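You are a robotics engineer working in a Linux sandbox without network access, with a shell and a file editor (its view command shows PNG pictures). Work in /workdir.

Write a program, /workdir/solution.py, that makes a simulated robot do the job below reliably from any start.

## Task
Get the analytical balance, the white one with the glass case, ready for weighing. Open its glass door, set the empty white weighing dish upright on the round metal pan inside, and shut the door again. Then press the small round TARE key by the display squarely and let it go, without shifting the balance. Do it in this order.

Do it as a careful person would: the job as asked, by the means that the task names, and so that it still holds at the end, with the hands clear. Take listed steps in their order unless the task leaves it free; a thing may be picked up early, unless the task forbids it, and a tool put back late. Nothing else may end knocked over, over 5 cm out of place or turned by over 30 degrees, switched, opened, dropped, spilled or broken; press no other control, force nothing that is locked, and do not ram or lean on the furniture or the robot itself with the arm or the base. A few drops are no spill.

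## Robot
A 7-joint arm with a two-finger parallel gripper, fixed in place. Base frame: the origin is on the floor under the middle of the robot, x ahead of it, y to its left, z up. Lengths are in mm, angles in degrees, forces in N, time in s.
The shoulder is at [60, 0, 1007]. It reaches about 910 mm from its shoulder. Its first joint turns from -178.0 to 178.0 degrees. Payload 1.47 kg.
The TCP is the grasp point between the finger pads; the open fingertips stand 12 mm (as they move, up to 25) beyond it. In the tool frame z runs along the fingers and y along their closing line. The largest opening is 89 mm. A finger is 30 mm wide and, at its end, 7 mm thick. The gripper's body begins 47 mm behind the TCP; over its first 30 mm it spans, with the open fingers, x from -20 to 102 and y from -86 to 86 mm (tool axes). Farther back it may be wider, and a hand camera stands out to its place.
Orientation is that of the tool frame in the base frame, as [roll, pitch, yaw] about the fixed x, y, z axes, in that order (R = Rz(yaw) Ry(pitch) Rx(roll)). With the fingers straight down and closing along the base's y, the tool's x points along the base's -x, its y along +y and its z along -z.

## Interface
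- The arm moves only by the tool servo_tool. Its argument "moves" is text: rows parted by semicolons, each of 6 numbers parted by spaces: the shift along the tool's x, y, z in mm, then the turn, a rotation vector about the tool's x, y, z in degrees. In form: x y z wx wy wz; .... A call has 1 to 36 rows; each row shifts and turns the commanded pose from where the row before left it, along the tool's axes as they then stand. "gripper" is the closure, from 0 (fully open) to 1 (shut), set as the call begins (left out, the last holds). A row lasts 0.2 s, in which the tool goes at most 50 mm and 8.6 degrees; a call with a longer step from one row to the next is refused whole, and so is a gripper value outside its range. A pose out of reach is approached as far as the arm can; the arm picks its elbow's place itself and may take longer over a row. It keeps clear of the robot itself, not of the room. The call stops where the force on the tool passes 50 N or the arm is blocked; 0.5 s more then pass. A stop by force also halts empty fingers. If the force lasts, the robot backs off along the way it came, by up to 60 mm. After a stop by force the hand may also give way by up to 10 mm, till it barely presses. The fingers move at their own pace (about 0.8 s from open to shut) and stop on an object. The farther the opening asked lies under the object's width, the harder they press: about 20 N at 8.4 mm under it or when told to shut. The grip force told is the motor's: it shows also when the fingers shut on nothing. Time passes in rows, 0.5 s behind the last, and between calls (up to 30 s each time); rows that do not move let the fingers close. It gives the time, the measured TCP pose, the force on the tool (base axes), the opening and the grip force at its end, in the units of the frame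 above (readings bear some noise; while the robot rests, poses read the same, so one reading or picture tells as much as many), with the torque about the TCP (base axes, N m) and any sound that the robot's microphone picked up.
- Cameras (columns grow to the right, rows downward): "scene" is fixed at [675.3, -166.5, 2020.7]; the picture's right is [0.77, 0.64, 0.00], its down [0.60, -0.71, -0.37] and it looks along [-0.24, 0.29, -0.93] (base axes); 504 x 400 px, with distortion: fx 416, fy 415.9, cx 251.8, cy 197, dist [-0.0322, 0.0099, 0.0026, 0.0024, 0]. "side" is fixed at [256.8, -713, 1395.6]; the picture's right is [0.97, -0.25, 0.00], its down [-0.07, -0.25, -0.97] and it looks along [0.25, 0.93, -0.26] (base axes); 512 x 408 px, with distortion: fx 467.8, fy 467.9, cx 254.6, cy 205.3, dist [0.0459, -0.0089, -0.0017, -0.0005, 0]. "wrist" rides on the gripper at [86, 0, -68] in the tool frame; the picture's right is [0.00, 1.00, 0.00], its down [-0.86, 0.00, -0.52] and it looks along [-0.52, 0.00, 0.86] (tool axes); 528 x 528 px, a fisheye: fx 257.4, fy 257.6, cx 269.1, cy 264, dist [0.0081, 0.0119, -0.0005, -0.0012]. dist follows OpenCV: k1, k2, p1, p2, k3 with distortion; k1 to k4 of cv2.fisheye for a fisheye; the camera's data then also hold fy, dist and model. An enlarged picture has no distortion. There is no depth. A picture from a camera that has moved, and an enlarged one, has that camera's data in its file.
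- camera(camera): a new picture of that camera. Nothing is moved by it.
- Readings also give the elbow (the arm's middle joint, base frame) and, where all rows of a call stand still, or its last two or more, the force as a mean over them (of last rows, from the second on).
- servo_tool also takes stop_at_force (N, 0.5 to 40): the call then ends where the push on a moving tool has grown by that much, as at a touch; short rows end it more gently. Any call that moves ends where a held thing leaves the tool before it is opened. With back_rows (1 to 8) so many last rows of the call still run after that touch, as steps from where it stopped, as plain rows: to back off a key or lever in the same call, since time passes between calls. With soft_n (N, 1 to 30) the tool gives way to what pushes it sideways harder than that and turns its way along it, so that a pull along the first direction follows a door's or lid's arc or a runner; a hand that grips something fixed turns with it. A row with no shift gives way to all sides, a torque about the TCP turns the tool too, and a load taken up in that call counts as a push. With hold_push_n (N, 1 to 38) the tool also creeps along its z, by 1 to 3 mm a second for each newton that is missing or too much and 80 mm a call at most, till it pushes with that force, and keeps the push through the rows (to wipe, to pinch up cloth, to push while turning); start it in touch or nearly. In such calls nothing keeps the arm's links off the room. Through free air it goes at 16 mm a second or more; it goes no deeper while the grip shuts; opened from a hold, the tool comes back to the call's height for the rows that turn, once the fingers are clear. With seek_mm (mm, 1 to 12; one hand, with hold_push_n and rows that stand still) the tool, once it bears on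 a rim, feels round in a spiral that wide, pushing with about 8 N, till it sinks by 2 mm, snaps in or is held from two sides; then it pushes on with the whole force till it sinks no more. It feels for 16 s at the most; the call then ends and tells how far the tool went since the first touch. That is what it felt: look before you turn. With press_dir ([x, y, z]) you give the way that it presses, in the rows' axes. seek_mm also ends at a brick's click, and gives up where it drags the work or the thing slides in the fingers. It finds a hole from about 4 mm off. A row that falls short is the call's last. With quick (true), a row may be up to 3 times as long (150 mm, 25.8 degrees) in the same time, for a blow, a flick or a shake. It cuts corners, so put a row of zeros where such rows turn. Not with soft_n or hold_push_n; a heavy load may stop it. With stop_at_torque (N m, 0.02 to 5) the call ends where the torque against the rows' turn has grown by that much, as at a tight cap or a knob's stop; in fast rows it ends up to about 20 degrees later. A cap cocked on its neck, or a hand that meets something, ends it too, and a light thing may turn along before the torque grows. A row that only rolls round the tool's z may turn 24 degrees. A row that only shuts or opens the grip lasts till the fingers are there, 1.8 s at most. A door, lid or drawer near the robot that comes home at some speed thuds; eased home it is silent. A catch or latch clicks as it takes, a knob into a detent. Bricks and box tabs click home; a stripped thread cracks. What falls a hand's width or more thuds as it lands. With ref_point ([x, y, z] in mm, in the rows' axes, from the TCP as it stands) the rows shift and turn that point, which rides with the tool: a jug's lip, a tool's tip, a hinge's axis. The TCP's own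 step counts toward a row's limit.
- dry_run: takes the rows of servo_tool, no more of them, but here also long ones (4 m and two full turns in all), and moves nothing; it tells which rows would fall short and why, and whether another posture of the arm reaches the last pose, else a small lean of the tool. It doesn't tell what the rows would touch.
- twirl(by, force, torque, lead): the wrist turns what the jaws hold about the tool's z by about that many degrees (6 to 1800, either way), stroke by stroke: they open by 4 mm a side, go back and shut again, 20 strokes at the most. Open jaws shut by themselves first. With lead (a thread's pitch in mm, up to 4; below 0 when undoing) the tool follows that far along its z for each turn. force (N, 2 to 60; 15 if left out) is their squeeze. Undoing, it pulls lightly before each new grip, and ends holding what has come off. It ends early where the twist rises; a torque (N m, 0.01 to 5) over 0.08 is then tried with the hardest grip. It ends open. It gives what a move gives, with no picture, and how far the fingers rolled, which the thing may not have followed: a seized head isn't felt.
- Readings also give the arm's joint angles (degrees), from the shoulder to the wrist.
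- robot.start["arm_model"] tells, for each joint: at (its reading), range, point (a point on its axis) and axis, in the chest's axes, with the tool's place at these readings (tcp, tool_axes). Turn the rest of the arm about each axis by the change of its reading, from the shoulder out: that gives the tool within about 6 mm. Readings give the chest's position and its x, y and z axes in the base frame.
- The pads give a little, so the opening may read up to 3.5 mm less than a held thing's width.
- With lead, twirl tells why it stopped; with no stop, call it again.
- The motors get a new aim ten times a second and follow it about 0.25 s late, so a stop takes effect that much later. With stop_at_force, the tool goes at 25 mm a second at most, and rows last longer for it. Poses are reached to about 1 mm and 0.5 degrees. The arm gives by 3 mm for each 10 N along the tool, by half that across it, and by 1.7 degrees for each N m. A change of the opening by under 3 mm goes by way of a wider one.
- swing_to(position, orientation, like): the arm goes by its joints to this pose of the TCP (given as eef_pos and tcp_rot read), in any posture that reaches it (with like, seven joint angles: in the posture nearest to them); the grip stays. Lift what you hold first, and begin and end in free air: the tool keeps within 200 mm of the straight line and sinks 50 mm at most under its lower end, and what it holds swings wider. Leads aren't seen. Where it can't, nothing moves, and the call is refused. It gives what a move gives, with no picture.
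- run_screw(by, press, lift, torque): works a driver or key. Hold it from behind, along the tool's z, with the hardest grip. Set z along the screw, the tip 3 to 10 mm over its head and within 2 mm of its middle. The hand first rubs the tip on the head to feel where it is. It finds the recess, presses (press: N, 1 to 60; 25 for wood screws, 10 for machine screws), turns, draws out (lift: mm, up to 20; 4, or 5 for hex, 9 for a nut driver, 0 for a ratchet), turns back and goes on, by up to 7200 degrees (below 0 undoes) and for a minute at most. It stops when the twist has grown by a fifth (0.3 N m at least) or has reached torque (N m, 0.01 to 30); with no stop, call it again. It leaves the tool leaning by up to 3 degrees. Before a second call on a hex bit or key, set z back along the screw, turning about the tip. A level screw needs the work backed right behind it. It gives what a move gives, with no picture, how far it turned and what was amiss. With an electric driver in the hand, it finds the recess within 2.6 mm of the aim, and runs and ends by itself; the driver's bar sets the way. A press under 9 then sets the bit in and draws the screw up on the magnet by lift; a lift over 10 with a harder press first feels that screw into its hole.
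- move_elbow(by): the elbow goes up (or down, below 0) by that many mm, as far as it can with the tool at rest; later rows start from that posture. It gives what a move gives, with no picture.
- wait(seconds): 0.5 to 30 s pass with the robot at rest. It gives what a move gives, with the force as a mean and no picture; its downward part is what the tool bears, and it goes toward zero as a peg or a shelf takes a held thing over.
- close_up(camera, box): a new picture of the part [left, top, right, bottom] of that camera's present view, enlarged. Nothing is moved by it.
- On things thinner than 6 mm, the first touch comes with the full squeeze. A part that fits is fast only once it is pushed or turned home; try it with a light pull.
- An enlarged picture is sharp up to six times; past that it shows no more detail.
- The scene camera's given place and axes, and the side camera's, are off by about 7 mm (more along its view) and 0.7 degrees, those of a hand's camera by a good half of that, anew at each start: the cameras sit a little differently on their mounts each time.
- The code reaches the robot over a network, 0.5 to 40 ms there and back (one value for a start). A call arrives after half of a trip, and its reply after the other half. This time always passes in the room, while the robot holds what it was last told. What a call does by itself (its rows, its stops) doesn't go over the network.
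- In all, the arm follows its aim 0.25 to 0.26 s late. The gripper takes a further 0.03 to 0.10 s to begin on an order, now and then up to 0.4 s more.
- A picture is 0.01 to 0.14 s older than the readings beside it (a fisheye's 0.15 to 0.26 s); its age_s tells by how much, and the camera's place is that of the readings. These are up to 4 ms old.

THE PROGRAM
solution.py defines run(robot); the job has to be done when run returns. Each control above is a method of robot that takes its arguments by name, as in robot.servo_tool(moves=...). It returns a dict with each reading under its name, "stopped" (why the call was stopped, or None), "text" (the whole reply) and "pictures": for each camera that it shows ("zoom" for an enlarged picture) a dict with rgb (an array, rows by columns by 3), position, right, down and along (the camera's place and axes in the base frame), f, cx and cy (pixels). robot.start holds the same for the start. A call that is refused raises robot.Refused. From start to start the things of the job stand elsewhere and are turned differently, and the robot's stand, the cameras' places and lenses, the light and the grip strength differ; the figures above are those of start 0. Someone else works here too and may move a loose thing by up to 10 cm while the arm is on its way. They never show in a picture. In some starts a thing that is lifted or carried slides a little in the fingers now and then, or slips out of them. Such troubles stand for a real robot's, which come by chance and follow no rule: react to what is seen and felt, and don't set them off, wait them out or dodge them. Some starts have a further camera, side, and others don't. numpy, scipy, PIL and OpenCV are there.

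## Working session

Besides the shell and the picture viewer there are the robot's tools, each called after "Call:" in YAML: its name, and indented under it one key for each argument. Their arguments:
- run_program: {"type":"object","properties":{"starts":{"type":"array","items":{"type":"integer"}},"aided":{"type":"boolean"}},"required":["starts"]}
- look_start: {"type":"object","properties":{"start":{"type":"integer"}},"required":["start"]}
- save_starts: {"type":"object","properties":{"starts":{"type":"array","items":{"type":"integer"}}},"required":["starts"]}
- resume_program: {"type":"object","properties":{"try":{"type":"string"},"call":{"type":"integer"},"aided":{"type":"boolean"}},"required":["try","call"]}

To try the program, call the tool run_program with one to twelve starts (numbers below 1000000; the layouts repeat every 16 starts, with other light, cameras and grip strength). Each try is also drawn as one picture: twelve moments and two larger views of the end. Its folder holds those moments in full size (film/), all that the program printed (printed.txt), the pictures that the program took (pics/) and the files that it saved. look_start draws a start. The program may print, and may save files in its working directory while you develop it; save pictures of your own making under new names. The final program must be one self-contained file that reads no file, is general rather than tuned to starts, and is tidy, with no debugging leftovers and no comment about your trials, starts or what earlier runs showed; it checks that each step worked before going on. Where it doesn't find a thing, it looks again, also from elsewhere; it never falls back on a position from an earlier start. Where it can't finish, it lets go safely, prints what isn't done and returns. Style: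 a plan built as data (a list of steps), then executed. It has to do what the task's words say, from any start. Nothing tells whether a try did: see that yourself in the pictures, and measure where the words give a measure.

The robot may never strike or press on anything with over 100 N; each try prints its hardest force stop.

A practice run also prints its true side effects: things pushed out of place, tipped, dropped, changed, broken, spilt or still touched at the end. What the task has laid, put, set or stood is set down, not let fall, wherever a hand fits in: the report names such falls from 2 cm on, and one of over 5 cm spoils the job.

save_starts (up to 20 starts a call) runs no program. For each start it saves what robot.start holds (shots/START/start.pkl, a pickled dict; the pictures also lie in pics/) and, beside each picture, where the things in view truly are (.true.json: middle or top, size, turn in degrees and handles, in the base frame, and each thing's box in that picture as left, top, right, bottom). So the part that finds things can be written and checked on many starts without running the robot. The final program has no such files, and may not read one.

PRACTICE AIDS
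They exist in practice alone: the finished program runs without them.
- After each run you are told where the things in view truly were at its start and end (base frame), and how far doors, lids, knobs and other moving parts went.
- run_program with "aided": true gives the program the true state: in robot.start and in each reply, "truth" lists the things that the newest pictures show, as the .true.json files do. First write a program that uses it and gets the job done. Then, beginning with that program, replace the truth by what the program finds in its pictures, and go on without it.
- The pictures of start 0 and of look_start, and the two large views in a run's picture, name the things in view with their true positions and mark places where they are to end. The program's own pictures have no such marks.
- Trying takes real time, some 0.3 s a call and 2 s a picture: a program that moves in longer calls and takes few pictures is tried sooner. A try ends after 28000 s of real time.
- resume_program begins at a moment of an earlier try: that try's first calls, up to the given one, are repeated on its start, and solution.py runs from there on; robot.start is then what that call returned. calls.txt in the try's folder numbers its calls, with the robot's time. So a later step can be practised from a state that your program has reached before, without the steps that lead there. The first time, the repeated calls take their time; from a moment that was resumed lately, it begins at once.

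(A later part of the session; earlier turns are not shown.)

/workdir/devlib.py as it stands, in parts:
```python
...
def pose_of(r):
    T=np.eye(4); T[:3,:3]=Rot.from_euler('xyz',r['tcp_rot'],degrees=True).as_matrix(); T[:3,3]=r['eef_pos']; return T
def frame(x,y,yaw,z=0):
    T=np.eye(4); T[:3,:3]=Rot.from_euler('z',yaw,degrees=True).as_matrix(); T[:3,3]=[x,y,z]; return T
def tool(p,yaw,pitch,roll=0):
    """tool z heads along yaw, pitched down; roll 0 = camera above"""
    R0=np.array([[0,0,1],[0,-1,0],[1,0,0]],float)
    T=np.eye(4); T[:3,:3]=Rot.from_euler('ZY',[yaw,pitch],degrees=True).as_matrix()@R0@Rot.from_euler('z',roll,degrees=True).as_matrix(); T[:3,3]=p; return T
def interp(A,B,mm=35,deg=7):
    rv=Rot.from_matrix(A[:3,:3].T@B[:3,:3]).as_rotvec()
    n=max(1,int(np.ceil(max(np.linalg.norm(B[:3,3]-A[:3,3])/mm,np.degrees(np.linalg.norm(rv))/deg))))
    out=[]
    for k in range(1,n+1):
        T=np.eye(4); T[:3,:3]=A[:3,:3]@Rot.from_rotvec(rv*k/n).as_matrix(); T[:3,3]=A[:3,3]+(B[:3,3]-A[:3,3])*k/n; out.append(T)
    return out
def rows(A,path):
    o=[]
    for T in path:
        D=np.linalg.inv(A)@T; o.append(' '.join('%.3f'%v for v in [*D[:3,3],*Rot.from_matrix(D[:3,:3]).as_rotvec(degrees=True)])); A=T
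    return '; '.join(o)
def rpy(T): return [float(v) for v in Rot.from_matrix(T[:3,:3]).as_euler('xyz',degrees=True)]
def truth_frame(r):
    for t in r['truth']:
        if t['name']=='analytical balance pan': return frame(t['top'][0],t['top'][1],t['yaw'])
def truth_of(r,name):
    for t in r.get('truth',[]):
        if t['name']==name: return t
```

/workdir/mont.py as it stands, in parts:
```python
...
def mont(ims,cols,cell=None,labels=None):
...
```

View /workdir/my/m.png

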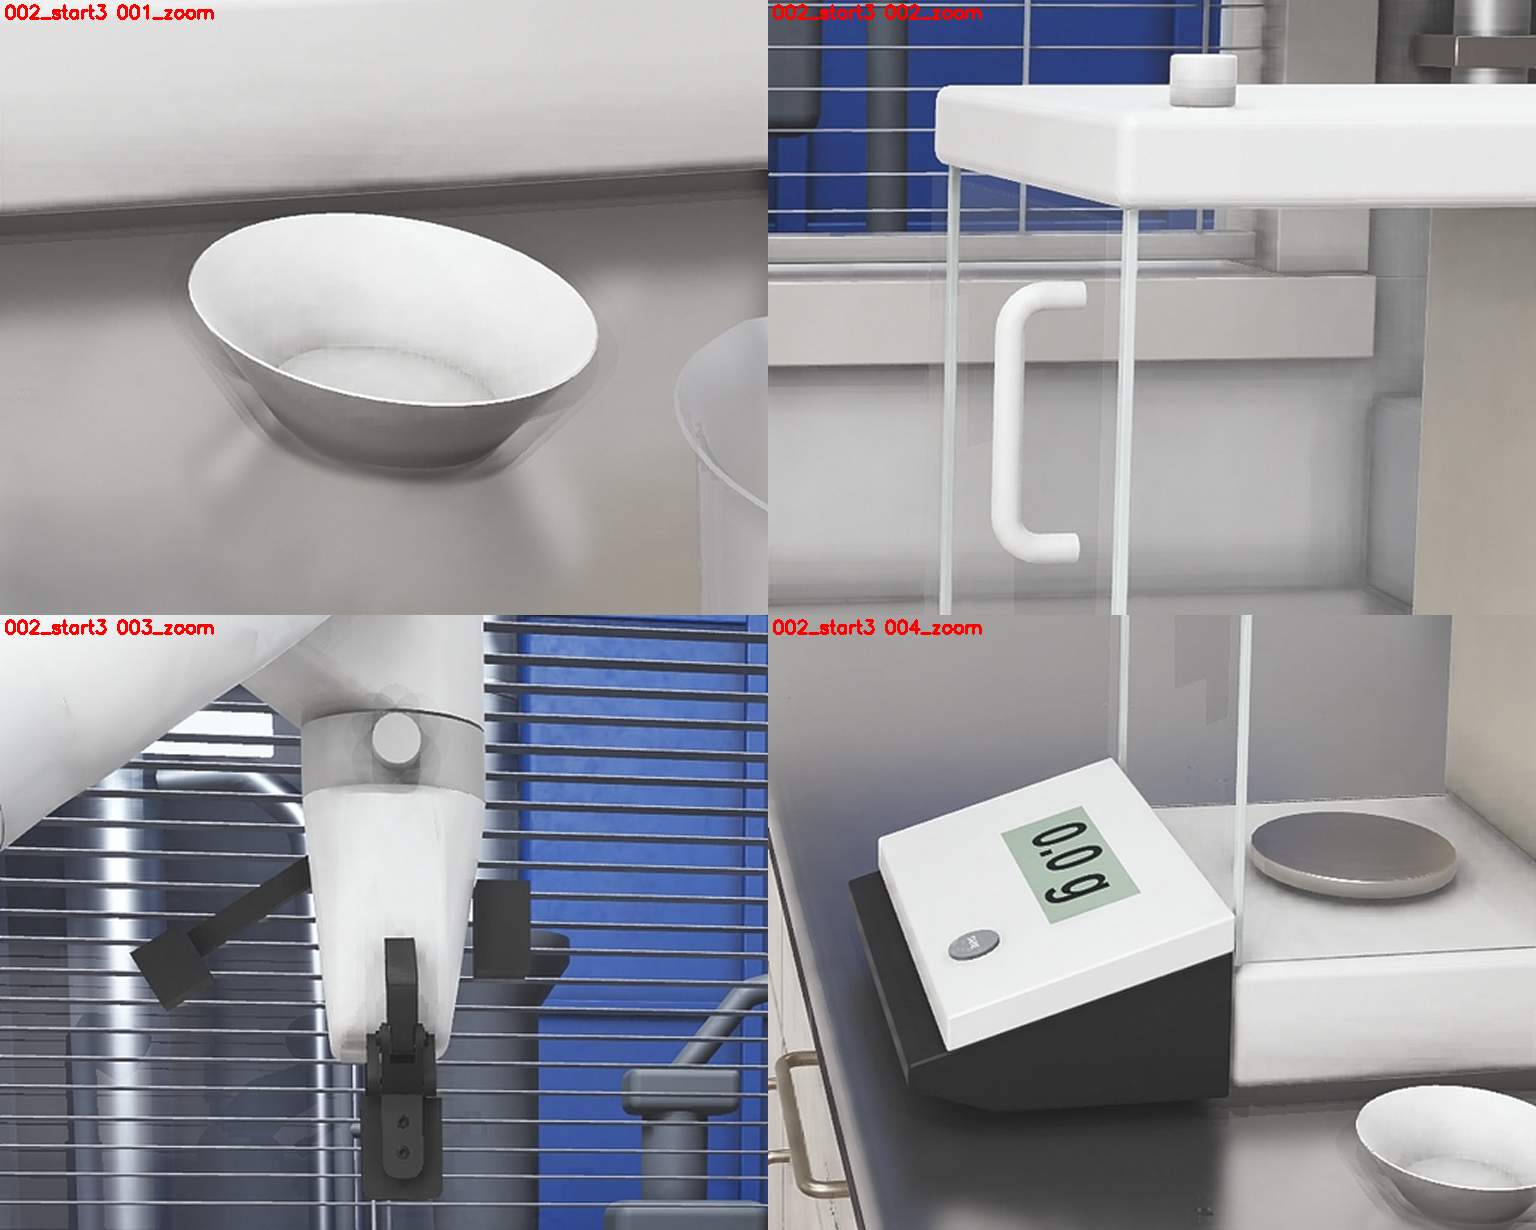

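View /workdir/my/m2.png

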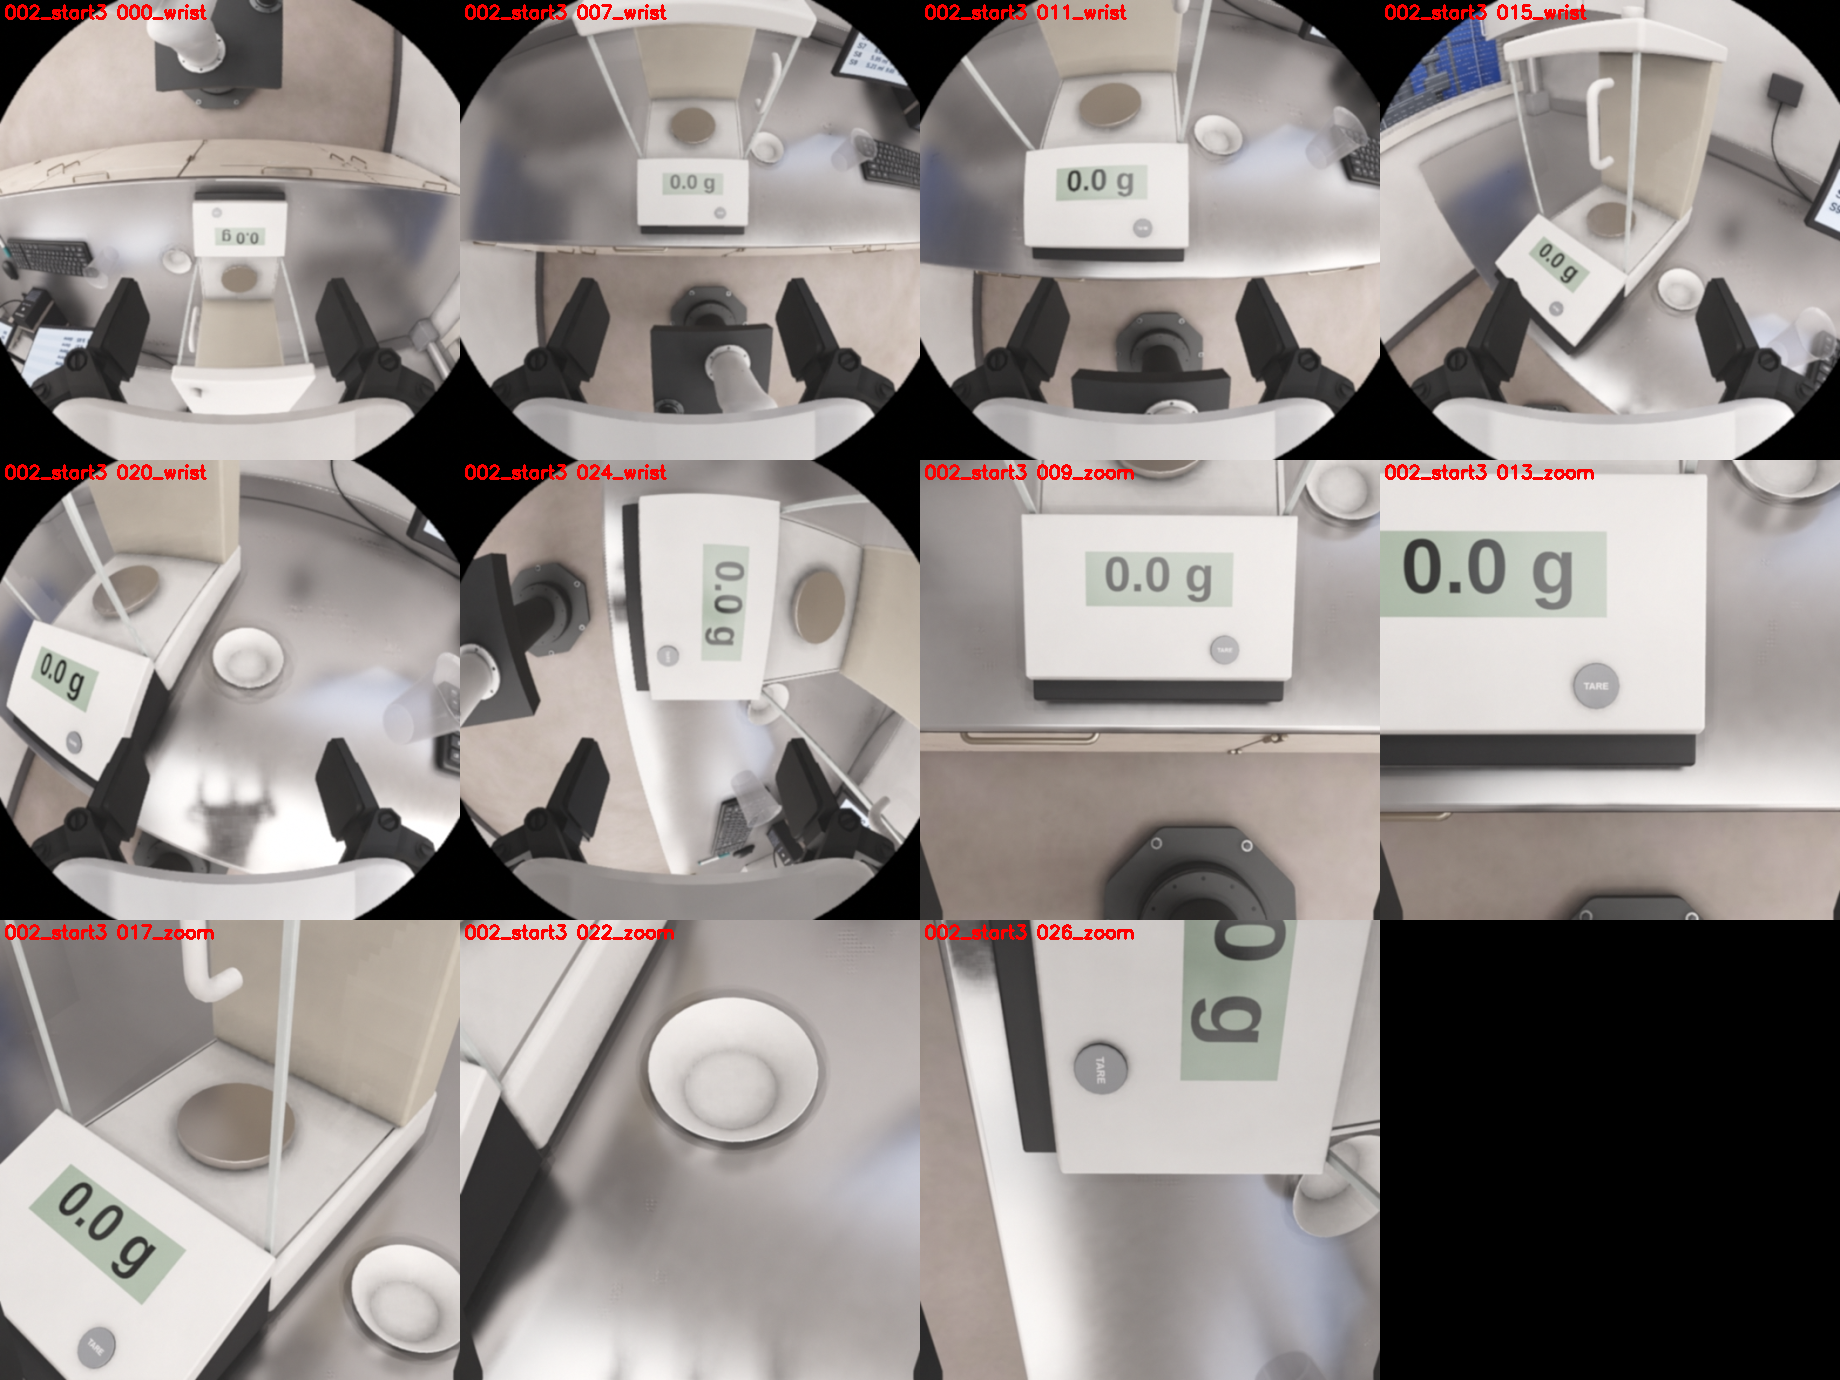

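View /workdir/my/m3.png

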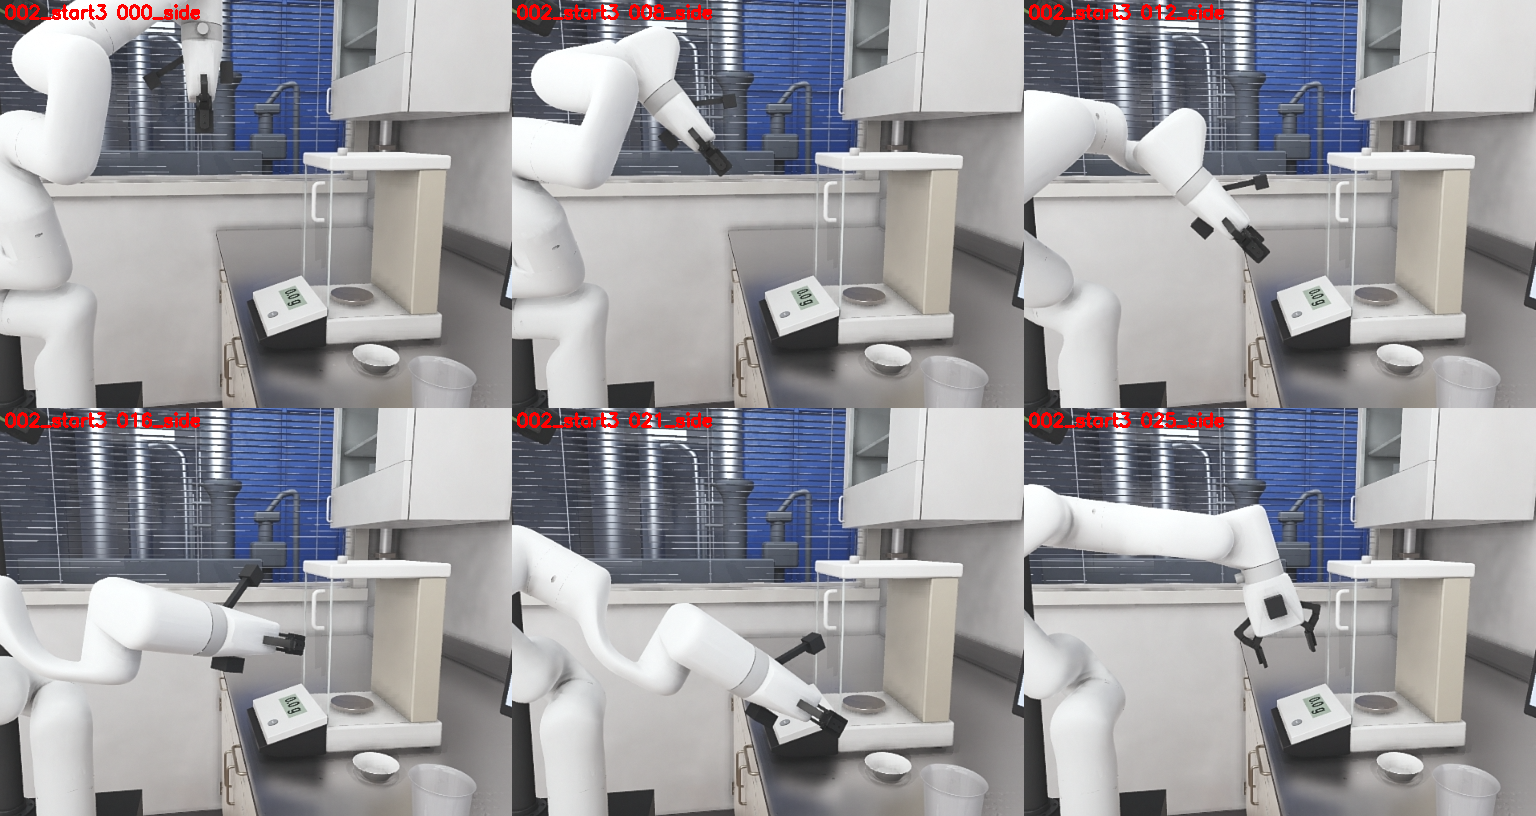

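```bash
cd /workdir; cat > vis.py <<'E'
import numpy as np, cv2, json, pickle
from scipy.spatial.transform import Rotation as Rot
def load(f):
    p=json.load(open(f[:-4]+'.json')); p['rgb']=cv2.imread(f)[:,:,::-1].copy(); return p
def camT(p):
    T=np.eye(4); R=np.array([p['right'],p['down'],p['along']],float).T
    U,_,V=np.linalg.svd(R); T[:3,:3]=U@V; T[:3,3]=p['position']; return T
def proj(p,P,T=None):
    T=camT(p) if T is None else T
    Q=(np.atleast_2d(P)-T[:3,3])@T[:3,:3]
    fx,fy=p['f'],p.get('fy',p['f']); d=p.get('dist')
    if p.get('model')=='fisheye':
        r=np.hypot(Q[:,0],Q[:,1])+1e-9; th=np.arctan2(r,Q[:,2])
        s=th*(1+d[0]*th**2+d[1]*th**4+d[2]*th**6+d[3]*th**8)/r; x,y=Q[:,0]*s,Q[:,1]*s
    else:
        z=np.maximum(Q[:,2],1e-3); x,y=Q[:,0]/z,Q[:,1]/z
        if d is not None:
            r2=x*x+y*y; k=1+d[0]*r2+d[1]*r2**2+d[4]*r2**3
            x,y=x*k+2*d[2]*x*y+d[3]*(r2+2*x*x), y*k+d[2]*(r2+2*y*y)+2*d[3]*x*y
    return np.c_[fx*x+p['cx'],fy*y+p['cy']]
def rays(p,uv,T=None):
    T=camT(p) if T is None else T
    uv=np.atleast_2d(uv).astype(float); K=np.array([[p['f'],0,p['cx']],[0,p.get('fy',p['f']),p['cy']],[0,0,1.]])
    if p.get('model')=='fisheye': n=cv2.fisheye.undistortPoints(uv[:,None],K,np.array(p['dist'],float))[:,0]
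    else: n=cv2.undistortPoints(uv[:,None],K,np.array(p.get('dist',[0]*5),float))[:,0]
    d=np.c_[n,np.ones(len(n))]@T[:3,:3].T
    return T[:3,3],d/np.linalg.norm(d,axis=1)[:,None]
def onplane(p,uv,p0,n,T=None):
    o,d=rays(p,uv,T); n=np.array(n,float); return o+d*(((np.array(p0)-o)@n)/(d@n))[:,None]
E
python3 - <<'E'
from vis import *
np.set_printoptions(precision=1,suppress=True)
P='runs/002_start3/pics/'
O=np.array([620,100,0])
p=load(P+'009_zoom.png'); s=528/460
n=[-0.297,0,0.955]; p0=O+[-180,-50,955]
uv=np.array([[1021,515],[1297,517],[1291,678],[1026,680],[1086,552],[1233,553],[1232,607],[1086,605],[1224,650],[1210,650]])-[920,460]
print(onplane(p,uv*s,p0,n)-O)
p=load(P+'002_zoom.png'); s=512/768
uv=np.array([[1009,420],[995,420],[1023,420],[1060,281],[1060,308],[1055,533],[1055,561],[1085,295]])-[768,0]
print('handle',onplane(p,uv*s,O+[0,-75,0],[0,1,0])-O)
uv=np.array([[1118,115],[1118,207],[1122,400],[1137,400],[1105,400]])-[768,0]
print('lid',onplane(p,uv*s,O+[0,-100,0],[0,1,0])-O)
p=load(P+'004_zoom.png')
uv=np.array([[1232,913],[1232,950],[950,1018],[948,1050],[1235,968],[1235,1085],[912,1063],[908,1085]])-[768,615]
print('console',onplane(p,uv*s,O+[0,-93,0],[0,1,0])-O)
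p=load(P+'003_zoom.png')
st=pickle.load(open('shots/3/start.pkl','rb')); tcp=np.array(st['eef_pos'])
uv=np.array([[130,955],[178,925],[213,980],[168,1010],[477,882],[530,882],[530,977],[475,977],[302,790],[485,790],[302,715],[335,1055],[447,1055],[310,860],[362,1190],[442,1190]])-[0,615]
print('grip',onplane(p,uv*s,tcp,[0,1,0])-tcp)
p=load(P+'001_zoom.png')
uv=np.array([[189,285],[598,335],[350,213],[440,405]])
print('dish',onplane(p,uv*s,[0,0,924],[0,0,1])-[605,-67,0])
E
```

```text
[[ -85.2  107.4  984.5]
 [ -85.7 -100.7  984.3]
 [-202.5 -100.9  948. ]
 [-204.8  107.8  947.3]
 [-110.9   58.9  976.5]
 [-111.2  -53.   976.4]
 [-150.   -53.1  964.3]
 [-149.    59.6  964.7]
 [-181.7  -47.6  954.5]
 [-181.7  -36.7  954.5]]
handle [[-109.   -75.  1183.4]
 [-113.   -75.  1183.5]
 [-105.1  -75.  1183.4]
 [ -95.5  -75.  1221.6]
 [ -95.3  -75.  1214.1]
 [ -95.3  -75.  1151.6]
 [ -95.1  -75.  1143.7]
 [ -88.4  -75.  1217.6]]
lid [[ -88.2 -100.  1267.8]
 [ -87.5 -100.  1243.6]
 [ -85.  -100.  1192. ]
 [ -80.9 -100.  1191.9]
 [ -89.7 -100.  1192.1]]
console [[ -85.   -93.   980.1]
 [ -84.6  -93.   964.6]
 [-198.6  -93.   943. ]
 [-199.4  -93.   929.7]
 [ -83.2  -93.   956.9]
 [ -81.9  -93.   907.1]
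 [-213.7  -93.   925.2]
 [-215.3  -93.   916.1]]
grip [[-109.     0.    85.1]
 [ -89.2    0.    97.5]
 [ -75.7    0.    75.6]
 [ -94.4    0.    63.3]
 [  34.3    0.   117.3]
 [  56.6    0.   117.7]
 [  56.3    0.    78.9]
 [  33.     0.    78.6]
 [ -37.3    0.   152.2]
 [  38.1    0.   154.3]
 [ -36.6    0.   181.6]
 [ -26.2    0.    45.8]
 [  20.8    0.    46.2]
 [ -34.7    0.   124.5]
 [ -16.1    0.   -10.3]
 [  17.9    0.   -10.2]]
dish [[-42.2   4.1 924. ]
 [ 30.4 -26.7 924. ]
 [  2.4  29.8 924. ]
 [-11.7 -48.2 924. ]]
```

```bash
cd /workdir; cat > geomfit.py <<'E'
from vis import *
from scipy.optimize import least_squares
from scipy.ndimage import map_coordinates, gaussian_filter
import sys
np.set_printoptions(precision=2,suppress=True,linewidth=150)
G0=dict(tilt=17.2,pz=955.0,pu0=-24,pu1=99,pw=102,du0=33,du1=73,dw=55,kr=11,kh=3,ky=-50,panr=42,panx=0,hx=-109,hy=-75,hr=4,dishr=40,dishx=-15,dishy=-167)
def line(a,b,n,trim=0.08):
    a,b=np.array(a,float),np.array(b,float); s=np.linspace(trim,1-trim,n)[:,None]
    return a+(b-a)*s, np.tile((b-a)/np.linalg.norm(b-a),(n,1))
def circle(c,u,v,r,n,a0=0,a1=360):
    t=np.radians(np.linspace(a0,a1,n,endpoint=False))[:,None]
    return c+r*(np.cos(t)*u+np.sin(t)*v), -np.sin(t)*u+np.cos(t)*v
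def model(g,eye):
    a=np.radians(g['tilt']); u=np.array([np.cos(a),0,np.sin(a)]); v=np.array([0,1.,0]); n=np.cross(u,v); o=np.array([-180,0,g['pz']])
    P=lambda s,t:o+u*s+v*t
    E={}
    E['d0']=line(P(g['du0'],g['dw']),P(g['du0'],-g['dw']),14); E['d1']=line(P(g['du1'],-g['dw']),P(g['du1'],g['dw']),14)
    E['dl']=line(P(g['du1'],g['dw']),P(g['du0'],g['dw']),8); E['dr']=line(P(g['du0'],-g['dw']),P(g['du1'],-g['dw']),8)
    E['p0']=line(P(g['pu0'],g['pw']),P(g['pu0'],-g['pw']),14); E['p1']=line(P(g['pu1'],-g['pw']),P(g['pu1'],g['pw']),14)
    if eye[1]<g['pw']: E['pl']=line(P(g['pu1'],g['pw']),P(g['pu0'],g['pw']),10)
    if eye[1]>-g['pw']: E['pr']=line(P(g['pu0'],-g['pw']),P(g['pu1'],-g['pw']),10)
    if (eye-P(g['pu0'],0))@u<0: del E['p0']
    E['key']=circle(P(0,g['ky'])+n*g['kh'],u,v,g['kr'],24)
    X,Y,Z=np.eye(3)
    az=np.degrees(np.arctan2(-eye[1],-eye[0]))
    E['pan']=circle(np.array([g['panx'],0,974]),X,Y,g['panr'],24,az-80,az+80)
    E['dish']=circle(np.array([g['dishx'],g['dishy'],924]),X,Y,g['dishr'],24)
    h=np.array([g['hx'],g['hy'],0]); w=np.cross(Z,h-eye); w/=np.linalg.norm(w)
    E['h0']=line(h+w*g['hr']+Z*1165,h+w*g['hr']+Z*1205,8); E['h1']=line(h-w*g['hr']+Z*1205,h-w*g['hr']+Z*1165,8)
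    return E
def mountT(p,m):
    D=np.eye(4); D[:3,:3]=Rot.from_rotvec(m[3:6],degrees=True).as_matrix(); D[:3,3]=m[:3]; return camT(p)@D
def measure(p,T,P,D,R):
    uv=proj(p,P,T); t=proj(p,P+D*0.1,T)-uv; t/=np.linalg.norm(t,axis=1)[:,None]; n=np.c_[-t[:,1],t[:,0]]
    s=np.arange(-R,R+.01,0.25)
    prof=0
    for k in(-1.5,0,1.5):
        q=uv[:,None]+n[:,None]*s[None,:,None]+t[:,None]*k
        prof=prof+np.stack([map_coordinates(p['sm'][...,c],[q[...,1],q[...,0]],order=1,mode='nearest') for c in range(3)],-1)/3
    g=np.linalg.norm(np.gradient(prof,0.25,axis=1),axis=2); g=gaussian_filter(g,(0,1.5))
    i=np.argmax(g*np.exp(-0.5*(s/(R*0.8))**2),axis=1); 
    for _ in range(4):
        ar=np.arange(len(i)); i=np.clip(i,1,len(s)-2); i=i+(g[ar,i+1]>g[ar,i])*1-(g[ar,i-1]>g[ar,i])*1
    i=np.clip(i,1,len(s)-2)
    a,b,c=g[ar,i-1],g[ar,i],g[ar,i+1]; off=s[i]+0.25*np.clip(0.5*(a-c)/(a-2*b+c-1e-9),-1,1)
    h,w=p['rgb'].shape[:2]
    ok=(b>4)&(abs(off)<R-0.6)&(uv[:,0]>R)&(uv[:,0]<w-R)&(uv[:,1]>R)&(uv[:,1]<h-R)&(prof.max(axis=(1,2))>100)
    if p.get('model')=='fisheye': ok&=(np.hypot(*(uv-264).T)<265)&(uv[:,1]<420)
    return uv+n*off[:,None],n,ok
def fit(files,B,G0,fixed=()):
    pics=[load(f) for f in files]
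    Bi=np.linalg.inv(B)
    for p in pics: p['sm']=gaussian_filter(p['rgb'].astype(float),(0.6,0.6,0))
    names=[k for k in G0 if k not in fixed]
    x=np.r_[[G0[k] for k in names],np.zeros(8)]
    def unpack(x): return {**G0,**dict(zip(names,x))},x[len(names):]
    for R in (6,5,4,3,2.5,2.5):
        g,m=unpack(x); obs=[]
        for p in pics:
            T=Bi@mountT(p,m); eye=T[:3,3]; o={}
            for k,(P,D) in model(g,eye).items(): o[k]=measure(p,T,P,D,R*(1.8 if 'model' not in p else 1))
            obs.append((eye,o))
        def res(x,split=False):
            g,m=unpack(x); out=[];lab=[]
            for j,(p,(eye,o)) in enumerate(zip(pics,obs)):
                T=Bi@mountT(p,m)
                for k,(P,D) in model(g,eye).items():
                    if k not in o: continue
                    q,n,ok=o[k]; uv=proj(p,P,T)+(m[6:8] if 'model' in p else 0)
                    out.append((((uv-q)*n).sum(1))[ok]); lab.append((j,k))
            if split: return out,lab
            return np.concatenate(out+[(x[:len(names)]-[G0[k] for k in names])/10])
        x=least_squares(res,x,loss='cauchy',f_scale=R/6).x
    g,m=unpack(x); print({k:round(float(v),2) for k,v in g.items()}); print('mount',m)
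    out,lab=res(x,True)
    for j in range(len(pics)): print(files[j][-14:],' '.join('%s:%d/%.2f'%(k,len(r),np.median(r)) for r,(jj,k) in zip(out,lab) if jj==j and len(r)))
    ims=[]
    for p in pics:
        im=cv2.resize(p['rgb'][:,:,::-1],None,fx=2,fy=2); T=Bi@mountT(p,m)
        for k,(P,D) in model(g,T[:3,3]).items():
            for q in proj(p,P,T):
                if abs(q).max()<2000: cv2.circle(im,tuple(int(v) for v in (q*2+0.5)*16),24,(0,0,255),-1,cv2.LINE_AA,4)
        ims.append(im)
    return g,m,ims
if __name__=='__main__':
    from devlib import frame; from mont import mont
    P='runs/002_start3/pics/'
    files=[P+f+'.png' for f in '000_wrist 007_wrist 011_wrist 015_wrist 020_wrist 024_wrist 009_zoom 013_zoom 017_zoom 022_zoom 026_zoom'.split()]
    g,m,ims=fit(files,frame(620,100,0),G0,fixed=('panx',))
    cv2.imwrite('my/m.png',mont([ims[i] for i in (2,3,4,6,8,10)],3,(600,600)))
E
python3 geomfit.py
```

```text
{'tilt': 17.4, 'pz': 956.86, 'pu0': -22.78, 'pu1': 98.22, 'pw': 101.05, 'du0': 32.38, 'du1': 72.12, 'dw': 54.65, 'kr': 11.06, 'kh': 0.66, 'ky': -49.5, 'panr': 43.35, 'panx': 0.0, 'hx': -105.44, 'hy': -77.96, 'hr': 1.94, 'dishr': 39.58, 'dishx': -17.24, 'dishy': -165.99}
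mount [ 0.69 -1.48 10.8   0.2   0.33  0.17 -0.45 -0.39]
/000_wrist.png d0:14/-0.21 d1:10/-0.00 dl:8/-0.46 dr:8/0.46 p1:14/0.01 pl:10/-0.52 pr:10/-0.09 key:24/0.31 pan:24/-0.13 dish:24/0.04 h0:8/1.48 h1:8/-0.23
/007_wrist.png d0:12/0.48 d1:12/0.15 dl:8/0.07 dr:8/0.20 p0:14/-0.03 p1:14/-0.22 pl:10/-0.10 pr:10/-0.17 key:24/0.25 pan:23/-0.35 dish:23/-0.03 h0:8/-0.05 h1:8/1.20
/011_wrist.png d0:14/0.40 d1:13/0.21 dl:8/0.06 dr:8/0.14 p0:14/-0.08 p1:14/0.05 pl:10/0.15 pr:10/0.10 key:24/0.28 pan:24/0.10 dish:24/-0.04
/015_wrist.png d0:12/-0.44 d1:12/0.77 dl:8/0.34 dr:8/0.14 p0:11/0.00 p1:14/0.55 pl:10/0.39 key:24/0.10 pan:21/0.38 dish:24/-0.12 h0:8/0.01
/020_wrist.png d1:12/-1.16 p0:2/0.83 p1:14/-0.63 key:9/-0.07 pan:7/1.06 dish:12/0.13
/024_wrist.png d0:14/-0.21 d1:14/0.33 dl:8/-0.11 dr:8/-0.27 p0:14/0.82 p1:14/0.27 pl:10/0.25 pr:10/0.19 key:24/-0.12 pan:24/0.17 dish:21/0.20
s/009_zoom.png d0:14/0.29 d1:14/-0.05 dl:8/-0.26 dr:8/-0.07 p0:14/-0.63 p1:14/-0.23 pl:10/0.04 pr:10/-0.22 key:24/-0.02 dish:10/-0.00
s/013_zoom.png d0:14/0.40 d1:14/-0.32 dr:8/0.05 p0:11/-0.06 p1:11/0.02 pr:10/-0.34 key:24/0.09 dish:7/-0.09
s/017_zoom.png d0:14/-0.26 d1:14/0.40 dl:8/0.18 dr:8/0.24 p0:4/1.33 p1:14/0.19 pl:4/1.10 key:24/-0.14 pan:23/0.23 dish:18/0.31 h0:2/-2.38
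s/022_zoom.png dish:19/-0.39
s/026_zoom.png d0:8/0.02 d1:8/-0.39 dr:8/-0.61 p0:7/2.09 p1:7/-0.46 pr:10/0.09 key:24/-0.04 dish:16/0.05
```

View /workdir/my/m.png

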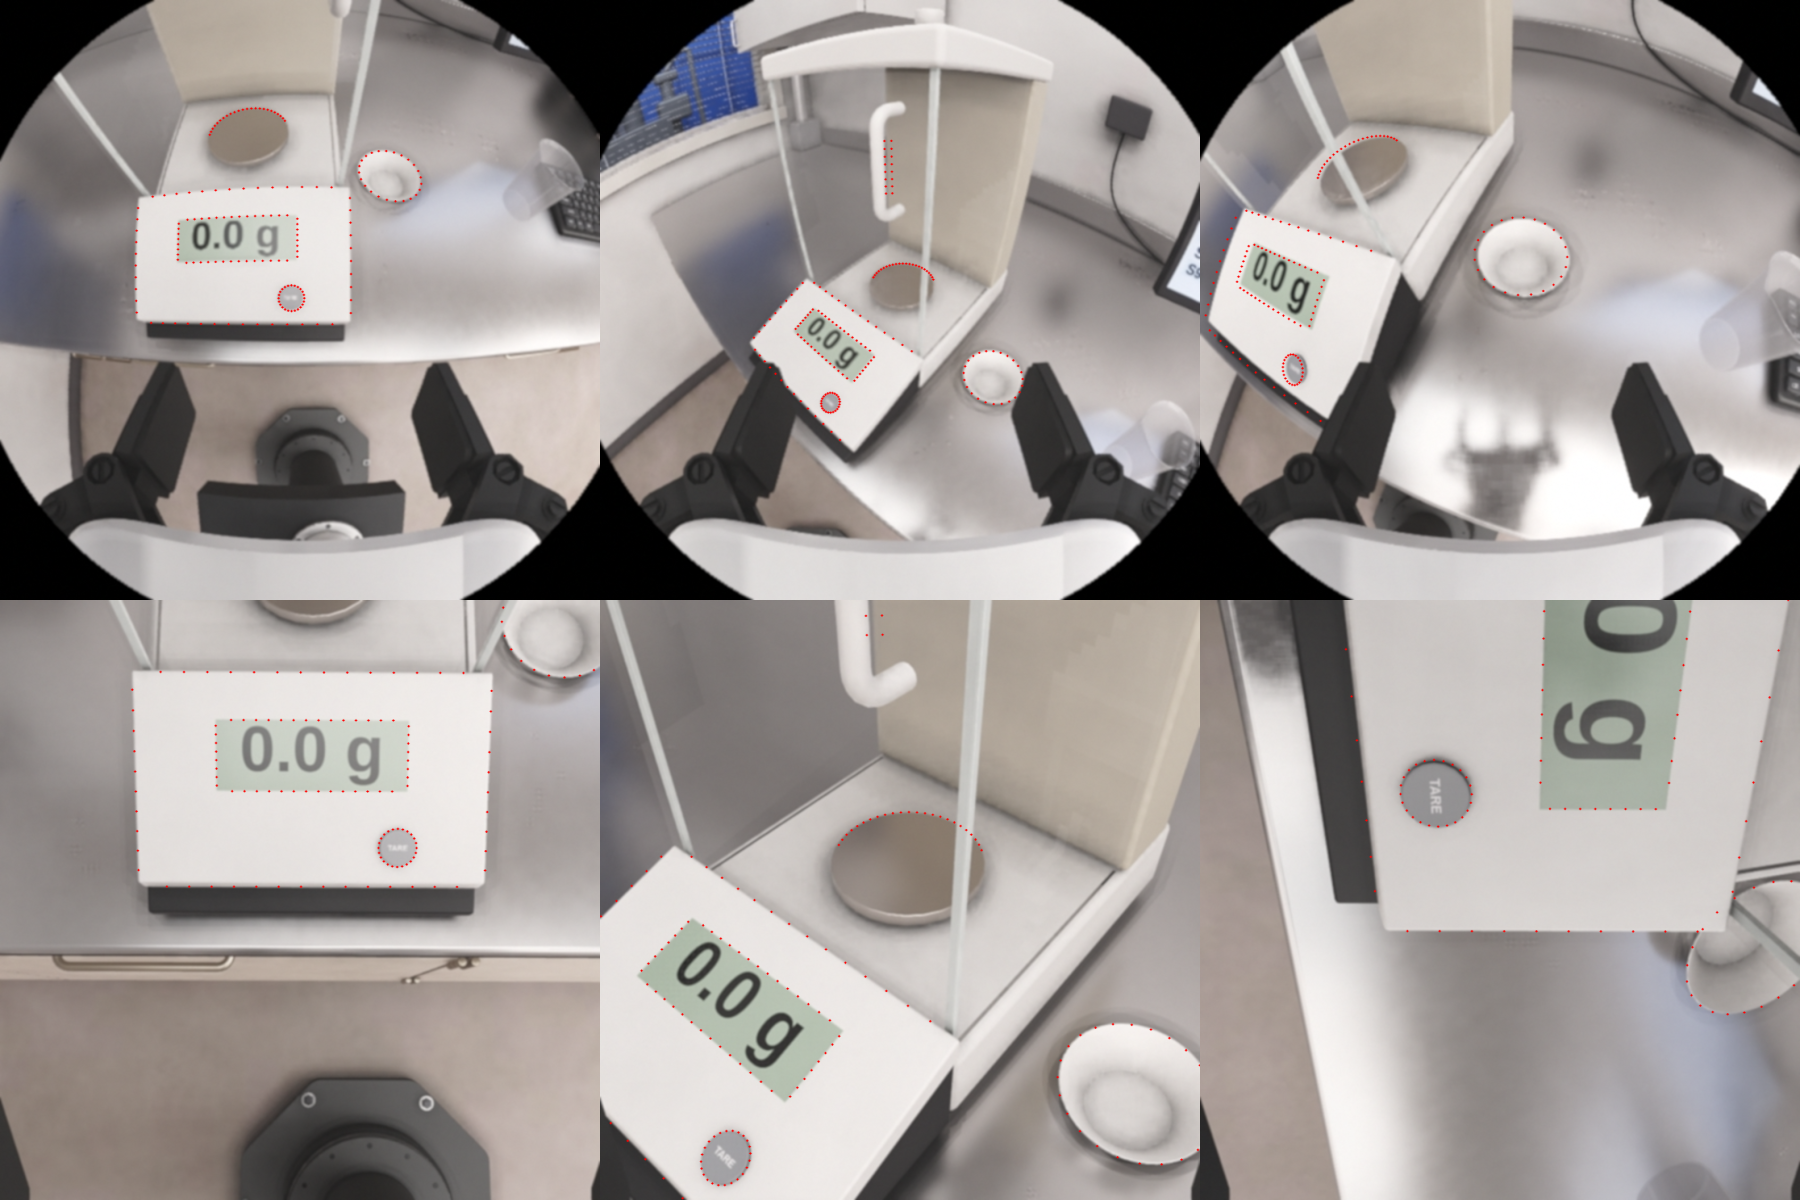

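```bash
cd /workdir; cat >> devlib.py <<'E'
def fk(model,q):
    R=np.eye(3); t=np.zeros(3); pts=[]; axs=[]
    for a,p,at,v in zip(model['axis'],model['point'],model['at'],q):
        a=np.array(a)/np.linalg.norm(a); p=np.array(p,float)
        pts.append(R@p+t); axs.append(R@a)
        Rj=Rot.from_rotvec(a*np.radians(v-at)).as_matrix()
        t=R@(p-Rj@p)+t; R=R@Rj
    T=np.eye(4); T[:3,:3]=R@np.array(model['tool_axes']).T; T[:3,3]=R@model['tcp']+t
    T[2,3]+=1007; pts=np.array(pts)+[0,0,1007]
    return T,pts,np.array(axs)
class Dev:
    def __init__(s,robot):
        s.robot=robot; s.r=robot.start; s.B=None; s.n=0
    def show(s,tag):
        r=s.r; T=np.linalg.inv(s.B)@pose_of(r); F=s.B[:3,:3].T@np.array(r.get('mean force',r['force']))
        print(tag,'t',r['t'],'pos',np.round(T[:3,3],1),'F',np.round(F,1),'M',r['moment'],'open',r['opening'],r['gripper_force'],'q',r['joint angles'],'stop',r['stopped'])
        known=('t:','eef_pos','tcp_rot','force','moment','opening','gripper_force','joint angles','elbow','chest','mean force','joints allow')
        for l in r['text'].split('\n'):
            if not l.startswith(known): print('    >>',l)
    def go(s,tag,*Ts,mm=35,deg=7,base=None,**kw):
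        A=pose_of(s.r) if base is None else s.B@base; path=[]; C=A
        for T in Ts: path+=interp(C,s.B@T,mm,deg); C=s.B@T
        for i in range(0,len(path),36):
            s.r=s.robot.servo_tool(moves=rows(A,path[i:i+36]),**kw); A=path[min(i+35,len(path)-1)]
            if s.r['stopped']: break
        s.show(tag); return s.r
    def grip(s,tag,opening,n=3,**kw):
        s.r=s.robot.servo_tool(moves='; '.join(['0 0 0 0 0 0']*n),gripper=float(np.clip(1-opening/89,0,1)),**kw); s.show(tag)
    def swing(s,tag,T,like=None):
        W=s.B@T; kw={} if like is None else dict(like=like)
        s.r=s.robot.swing_to(position=[float(v) for v in W[:3,3]],orientation=rpy(W),**kw); s.show(tag)
    def look(s,*cams):
        s.r=s.robot.wait(seconds=0.5)
        for c in cams: r=s.robot.camera(camera=c)
        return r
def door(phi,T):
    H=frame(-89,96,-phi)@frame(89,-96,0); return H@T
E
cat > explore2.py <<'E'
def run(robot):
    d=Dev(robot); r=robot.camera(camera='scene'); d.B=truth_frame(r)
    dish=np.linalg.inv(d.B)@[*truth_of(r,'weighing dish')['centre'],1]
    V=tool([-230,-60,1290],0,60); W=d.B@V
    az=np.degrees(np.arctan2(W[1,3],W[0,3]-60))
    d.swing('view',V,[float(az),-20,0,80,0,90,0]); d.look('wrist')
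    d.go('v2',tool([-220,-20,1130],0,45)); d.look('wrist')
    d.go('v3',tool([-200,-120,1130],40,50)); d.look('wrist')
    d.go('v4',tool([-200,40,1130],-40,50)); d.look('wrist')
    d.go('v5',tool([-190,-75,1150],0,30)); d.look('wrist')
    G=tool([-122,-75,1192],0,55)
    d.go('pre',tool([-160,-75,1192],0,55),gripper=1-32/89); d.look('wrist')
    d.go('at',G,mm=8,stop_at_force=5); d.look('wrist','side')
    d.grip('shut',0); d.look('wrist')
    prev=0
    for a in (2,5,10,20,35,50,65,80,90,96):
        n=max(2,int((a-prev)/2.5))
        d.go('door%d'%a,*[door(x,G) for x in np.linspace(prev,a,n+1)[1:]],base=door(prev,G)); prev=a
    r=d.look('wrist','side','scene'); print(truth_of(r,'analytical balance door'))
    d.grip('open',32)
    d.go('back',door(96,tool([-160,-75,1192],0,55)))
    r=d.look('wrist','scene'); print(truth_of(r,'analytical balance door'))
    d.go('up',door(96,tool([-160,-75,1330],0,55)),tool([-260,-100,1330],0,52),gripper=0)
    r=d.look('wrist','scene'); print(truth_of(r,'analytical balance door'))
    yaw=float(np.clip((dish[1]+215)*2,0,70))
    D=tool([dish[0],dish[1],927],yaw,52)
    Da=tool([dish[0],dish[1],1020],yaw,52)
    d.go('side',tool([min(dish[0],-200),min(dish[1],-200),1200],yaw,52))
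    d.go('above',Da); d.look('wrist')
    d.go('above',tool([dish[0],dish[1],960],yaw,52)); d.look('wrist')
    d.go('down',D,mm=5,stop_at_force=4); d.look('wrist','side')
    d.grip('grip',70); d.look('wrist')
    d.go('lift',tool([dish[0],dish[1],1030],yaw,52),mm=20); r=d.look('wrist','side'); print(truth_of(r,'weighing dish'))
    d.go('front',tool([-170,dish[1],1030],yaw,52),tool([-170,0,1030],0,52),mm=25,deg=5); d.look('wrist','scene')
    d.go('in',tool([0,0,1030],0,52),mm=10,stop_at_force=5); d.look('wrist','side','scene')
    d.go('lower',tool([0,0,1006],0,52),mm=5,stop_at_force=3)
    d.go('touch',tool([0,0,999],0,52),mm=0.5,stop_at_force=2); r=d.look('wrist'); print(truth_of(r,'weighing dish'))
    d.grip('open',89); 
    d.go('up',tool([0,0,1035],0,52),mm=10); d.look('wrist')
    d.go('out',tool([-170,0,1060],0,52),mm=20); r=d.look('wrist'); print(truth_of(r,'weighing dish'))
    d.go('up',tool([-200,-60,1100],0,52),tool([-240,-100,1330],0,52),door(96,tool([-160,-75,1330],0,55)),gripper=1-32/89)
    d.go('pre',door(96,tool([-160,-75,1192],0,55))); d.look('wrist')
    d.go('at',door(96,G),mm=8,stop_at_force=5)
    d.grip('shut',0)
    prev=96
    for a in (50,10,5,3,2,1,0,-0.5):
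        n=max(2,int((prev-a)/2.5))
        d.go('door%d'%a,*[door(x,G) for x in np.linspace(prev,a,n+1)[1:]],base=door(prev,G)); prev=a
    d.grip('open',32)
    d.go('back',tool([-170,-75,1192],0,55)); r=d.look('wrist'); print(truth_of(r,'analytical balance door'))
    K=np.array([-181,-50,958]); n=np.array([-0.299,0,0.954])
    d.go('key',tool(K+n*90,0,72.6),gripper=1); d.look('wrist')
    d.go('key',tool(K+n*34,0,72.6),mm=15); d.look('wrist','side')
    for h in np.arange(27,20,-0.5):
        d.go('press%.1f'%h,tool(K+n*h,0,72.6),base=tool(K+n*(34 if h==27 else h+0.5),0,72.6)); 
        d.r=robot.wait(seconds=0.5); d.show('   ')
        if d.r['mean force'][2]>9: break
    d.go('key',tool(K+n*90,0,72.6)); d.look('wrist')
E
cat devlib.py explore2.py > solution.py
```

```text
(no output)
```

Call:
run_program:
  starts: [5]
  aided: true

```text
start 5: the program ran to its end; ended at 154 s after 143 calls; force stops 0; side effects: none; picture: runs/003_start5/film.png
truly, at the start (base frame, mm): analytical balance door middle [532.0, -202.0, 1118.0], turned to 0.0 degrees (shut 0.0, open 100.0); weighing dish middle [450.0, -570.0, 912.0], turned -29.0 degrees; analytical balance pan top [620.0, -200.0, 974.0], turned 0.0 degrees; analytical balance tare key middle [440.0, -250.0, 956.0], slid to -0.0 (shut 0.0, open 2.0)
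truly, at the end (base frame, mm): analytical balance door middle [529.0, -196.0, 1118.0], turned to 0.0 degrees (shut 0.0, open 100.0); weighing dish middle [619.0, -201.0, 986.0], turned -30.0 degrees; analytical balance pan top [617.0, -196.0, 974.0], turned -2.0 degrees; analytical balance tare key middle [435.0, -241.0, 956.0], slid to -0.0 (shut 0.0, open 2.0); analytical balance weighing pan middle [617.0, -196.0, 970.0], slid to 0.0 (shut 0.0, open 1.0); analytical balance middle [584.0, -195.0, 1092.0], turned -2.0 degrees; archive drawer middle [565.0, -65.0, 747.0], slid to 0.0 (shut 0.0, open 380.0)
truly, parts that move: analytical balance door turns from 0 (shut) to 100 (open) degrees: 0 at the start, 0 to 100 on the way, 0 at the end; analytical balance tare key slides from 0 (shut) to 2 (open) mm: -0 at the start, -0 to 2 on the way, -0 at the end; analytical balance weighing pan slides from 0 (shut) to 1 (open) mm: -0 at the start, -0 to -0 on the way, 0 at the end; archive drawer slides from 0 (shut) to 380 (open) mm: 0 at the start, 0 to 0 on the way, 0 at the end; storage drawer slides from 0 (shut) to 380 (open) mm: 0 at the start, 0 to 0 on the way, 0 at the end
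.4  -49.5  980.9] F [-2.6 -0.2  2.2] M [-0.02, 0.02, -0.01] open 0.1 20.3 q [7.0, -19.6, -42.0, 134.4, -4.7, 45.9, -32.0] stop None
    >> hardest press of base, trunk or arm so far: 34 N
press22.5 t 143.6 pos [-188.3  -49.5  980.9] F [-3.4  0.2  5.1] M [0.0, 0.06, -0.03] open 0.1 20.5 q [7.0, -19.5, -42.0, 134.4, -4.6, 45.8, -32.0] stop None
    >> hardest press of base, trunk or arm so far: 34 N
    t 144.7 pos [-188.3  -49.5  980.9] F [-4.2  0.4  4.4] M [-0.03, 0.11, 0.02] open 0.1 20.3 q [7.0, -19.5, -42.0, 134.4, -4.6, 45.8, -32.0] stop None
    >> hardest press of base, trunk or arm so far: 34 N
press22.0 t 145.4 pos [-188.3  -49.5  980.9] F [-4.2 -0.8  4.4] M [-0.02, 0.12, 0.0] open 0.1 20.1 q [7.0, -19.5, -42.0, 134.4, -4.6, 45.8, -32.0] stop None
    >> hardest press of base, trunk or arm so far: 34 N
    t 146.4 pos [-188.3  -49.5  980.9] F [-4.2 -0.   4.3] M [-0.02, 0.08, -0.03] open 0.1 19.9 q [7.0, -19.5, -42.0, 134.4, -4.6, 45.8, -32.0] stop None
    >> hardest press of base, trunk or arm so far: 34 N
press21.5 t 147.2 pos [-188.3  -49.5  980.9] F [-3.8 -0.7  5.1] M [0.0, 0.07, -0.01] open 0.1 20.4 q [7.0, -19.5, -42.0, 134.4, -4.6, 45.8, -32.0] stop None
    >> hardest press of base, trunk or arm so far: 34 N
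    t 148.2 pos [-188.3  -49.5  980.9] F [-4.2  0.5  4.6] M [0.01, 0.06, 0.06] open 0.1 20.1 q [7.0, -19.5, -42.0, 134.4, -4.6, 45.8, -32.0] stop None
    >> hardest press of base, trunk or arm so far: 34 N
press21.0 t 148.9 pos [-188.3  -49.5  980.8] F [-4.1 -0.6  5.8] M [-0.03, 0.06, 0.0] open 0.1 20.1 q [6.9, -19.6, -41.9, 134.5, -4.8, 45.7, -31.9] stop None
    >> hardest press of base, trunk or arm so far: 34 N
    t 149.9 pos [-188.3  -49.5  980.8] F [-4.  -0.8  5.7] M [-0.05, 0.09, 0.0] open 0.1 20.3 q [6.9, -19.6, -41.9, 134.5, -4.8, 45.7, -31.9] stop None
    >> hardest press of base, trunk or arm so far: 34 N
press20.5 t 150.7 pos [-188.3  -49.5  980.8] F [-5.6  1.5  8.4] M [0.0, 0.14, -0.02] open 0.1 19.7 q [7.0, -19.5, -42.0, 134.4, -4.6, 45.8, -32.1] stop None
    >> hardest press of base, trunk or arm so far: 34 N
    t 151.7 pos [-188.3  -49.5  980.8] F [-5.6  1.4  7.9] M [0.03, 0.11, -0.01] open 0.1 19.8 q [7.0, -19.5, -42.0, 134.4, -4.6, 45.8, -32.1] stop None
    >> hardest press of base, trunk or arm so far: 34 N
key t 152.8 pos [-206.9  -49.4 1040.7] F [-0.1  0.6  0. ] M [0.01, 0.01, -0.01] open 0.1 21.1 q [5.9, -26.3, -39.6, 128.9, -8.2, 57.3, -29.4] stop None
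    >> hardest press of base, trunk or arm so far: 34 N
```

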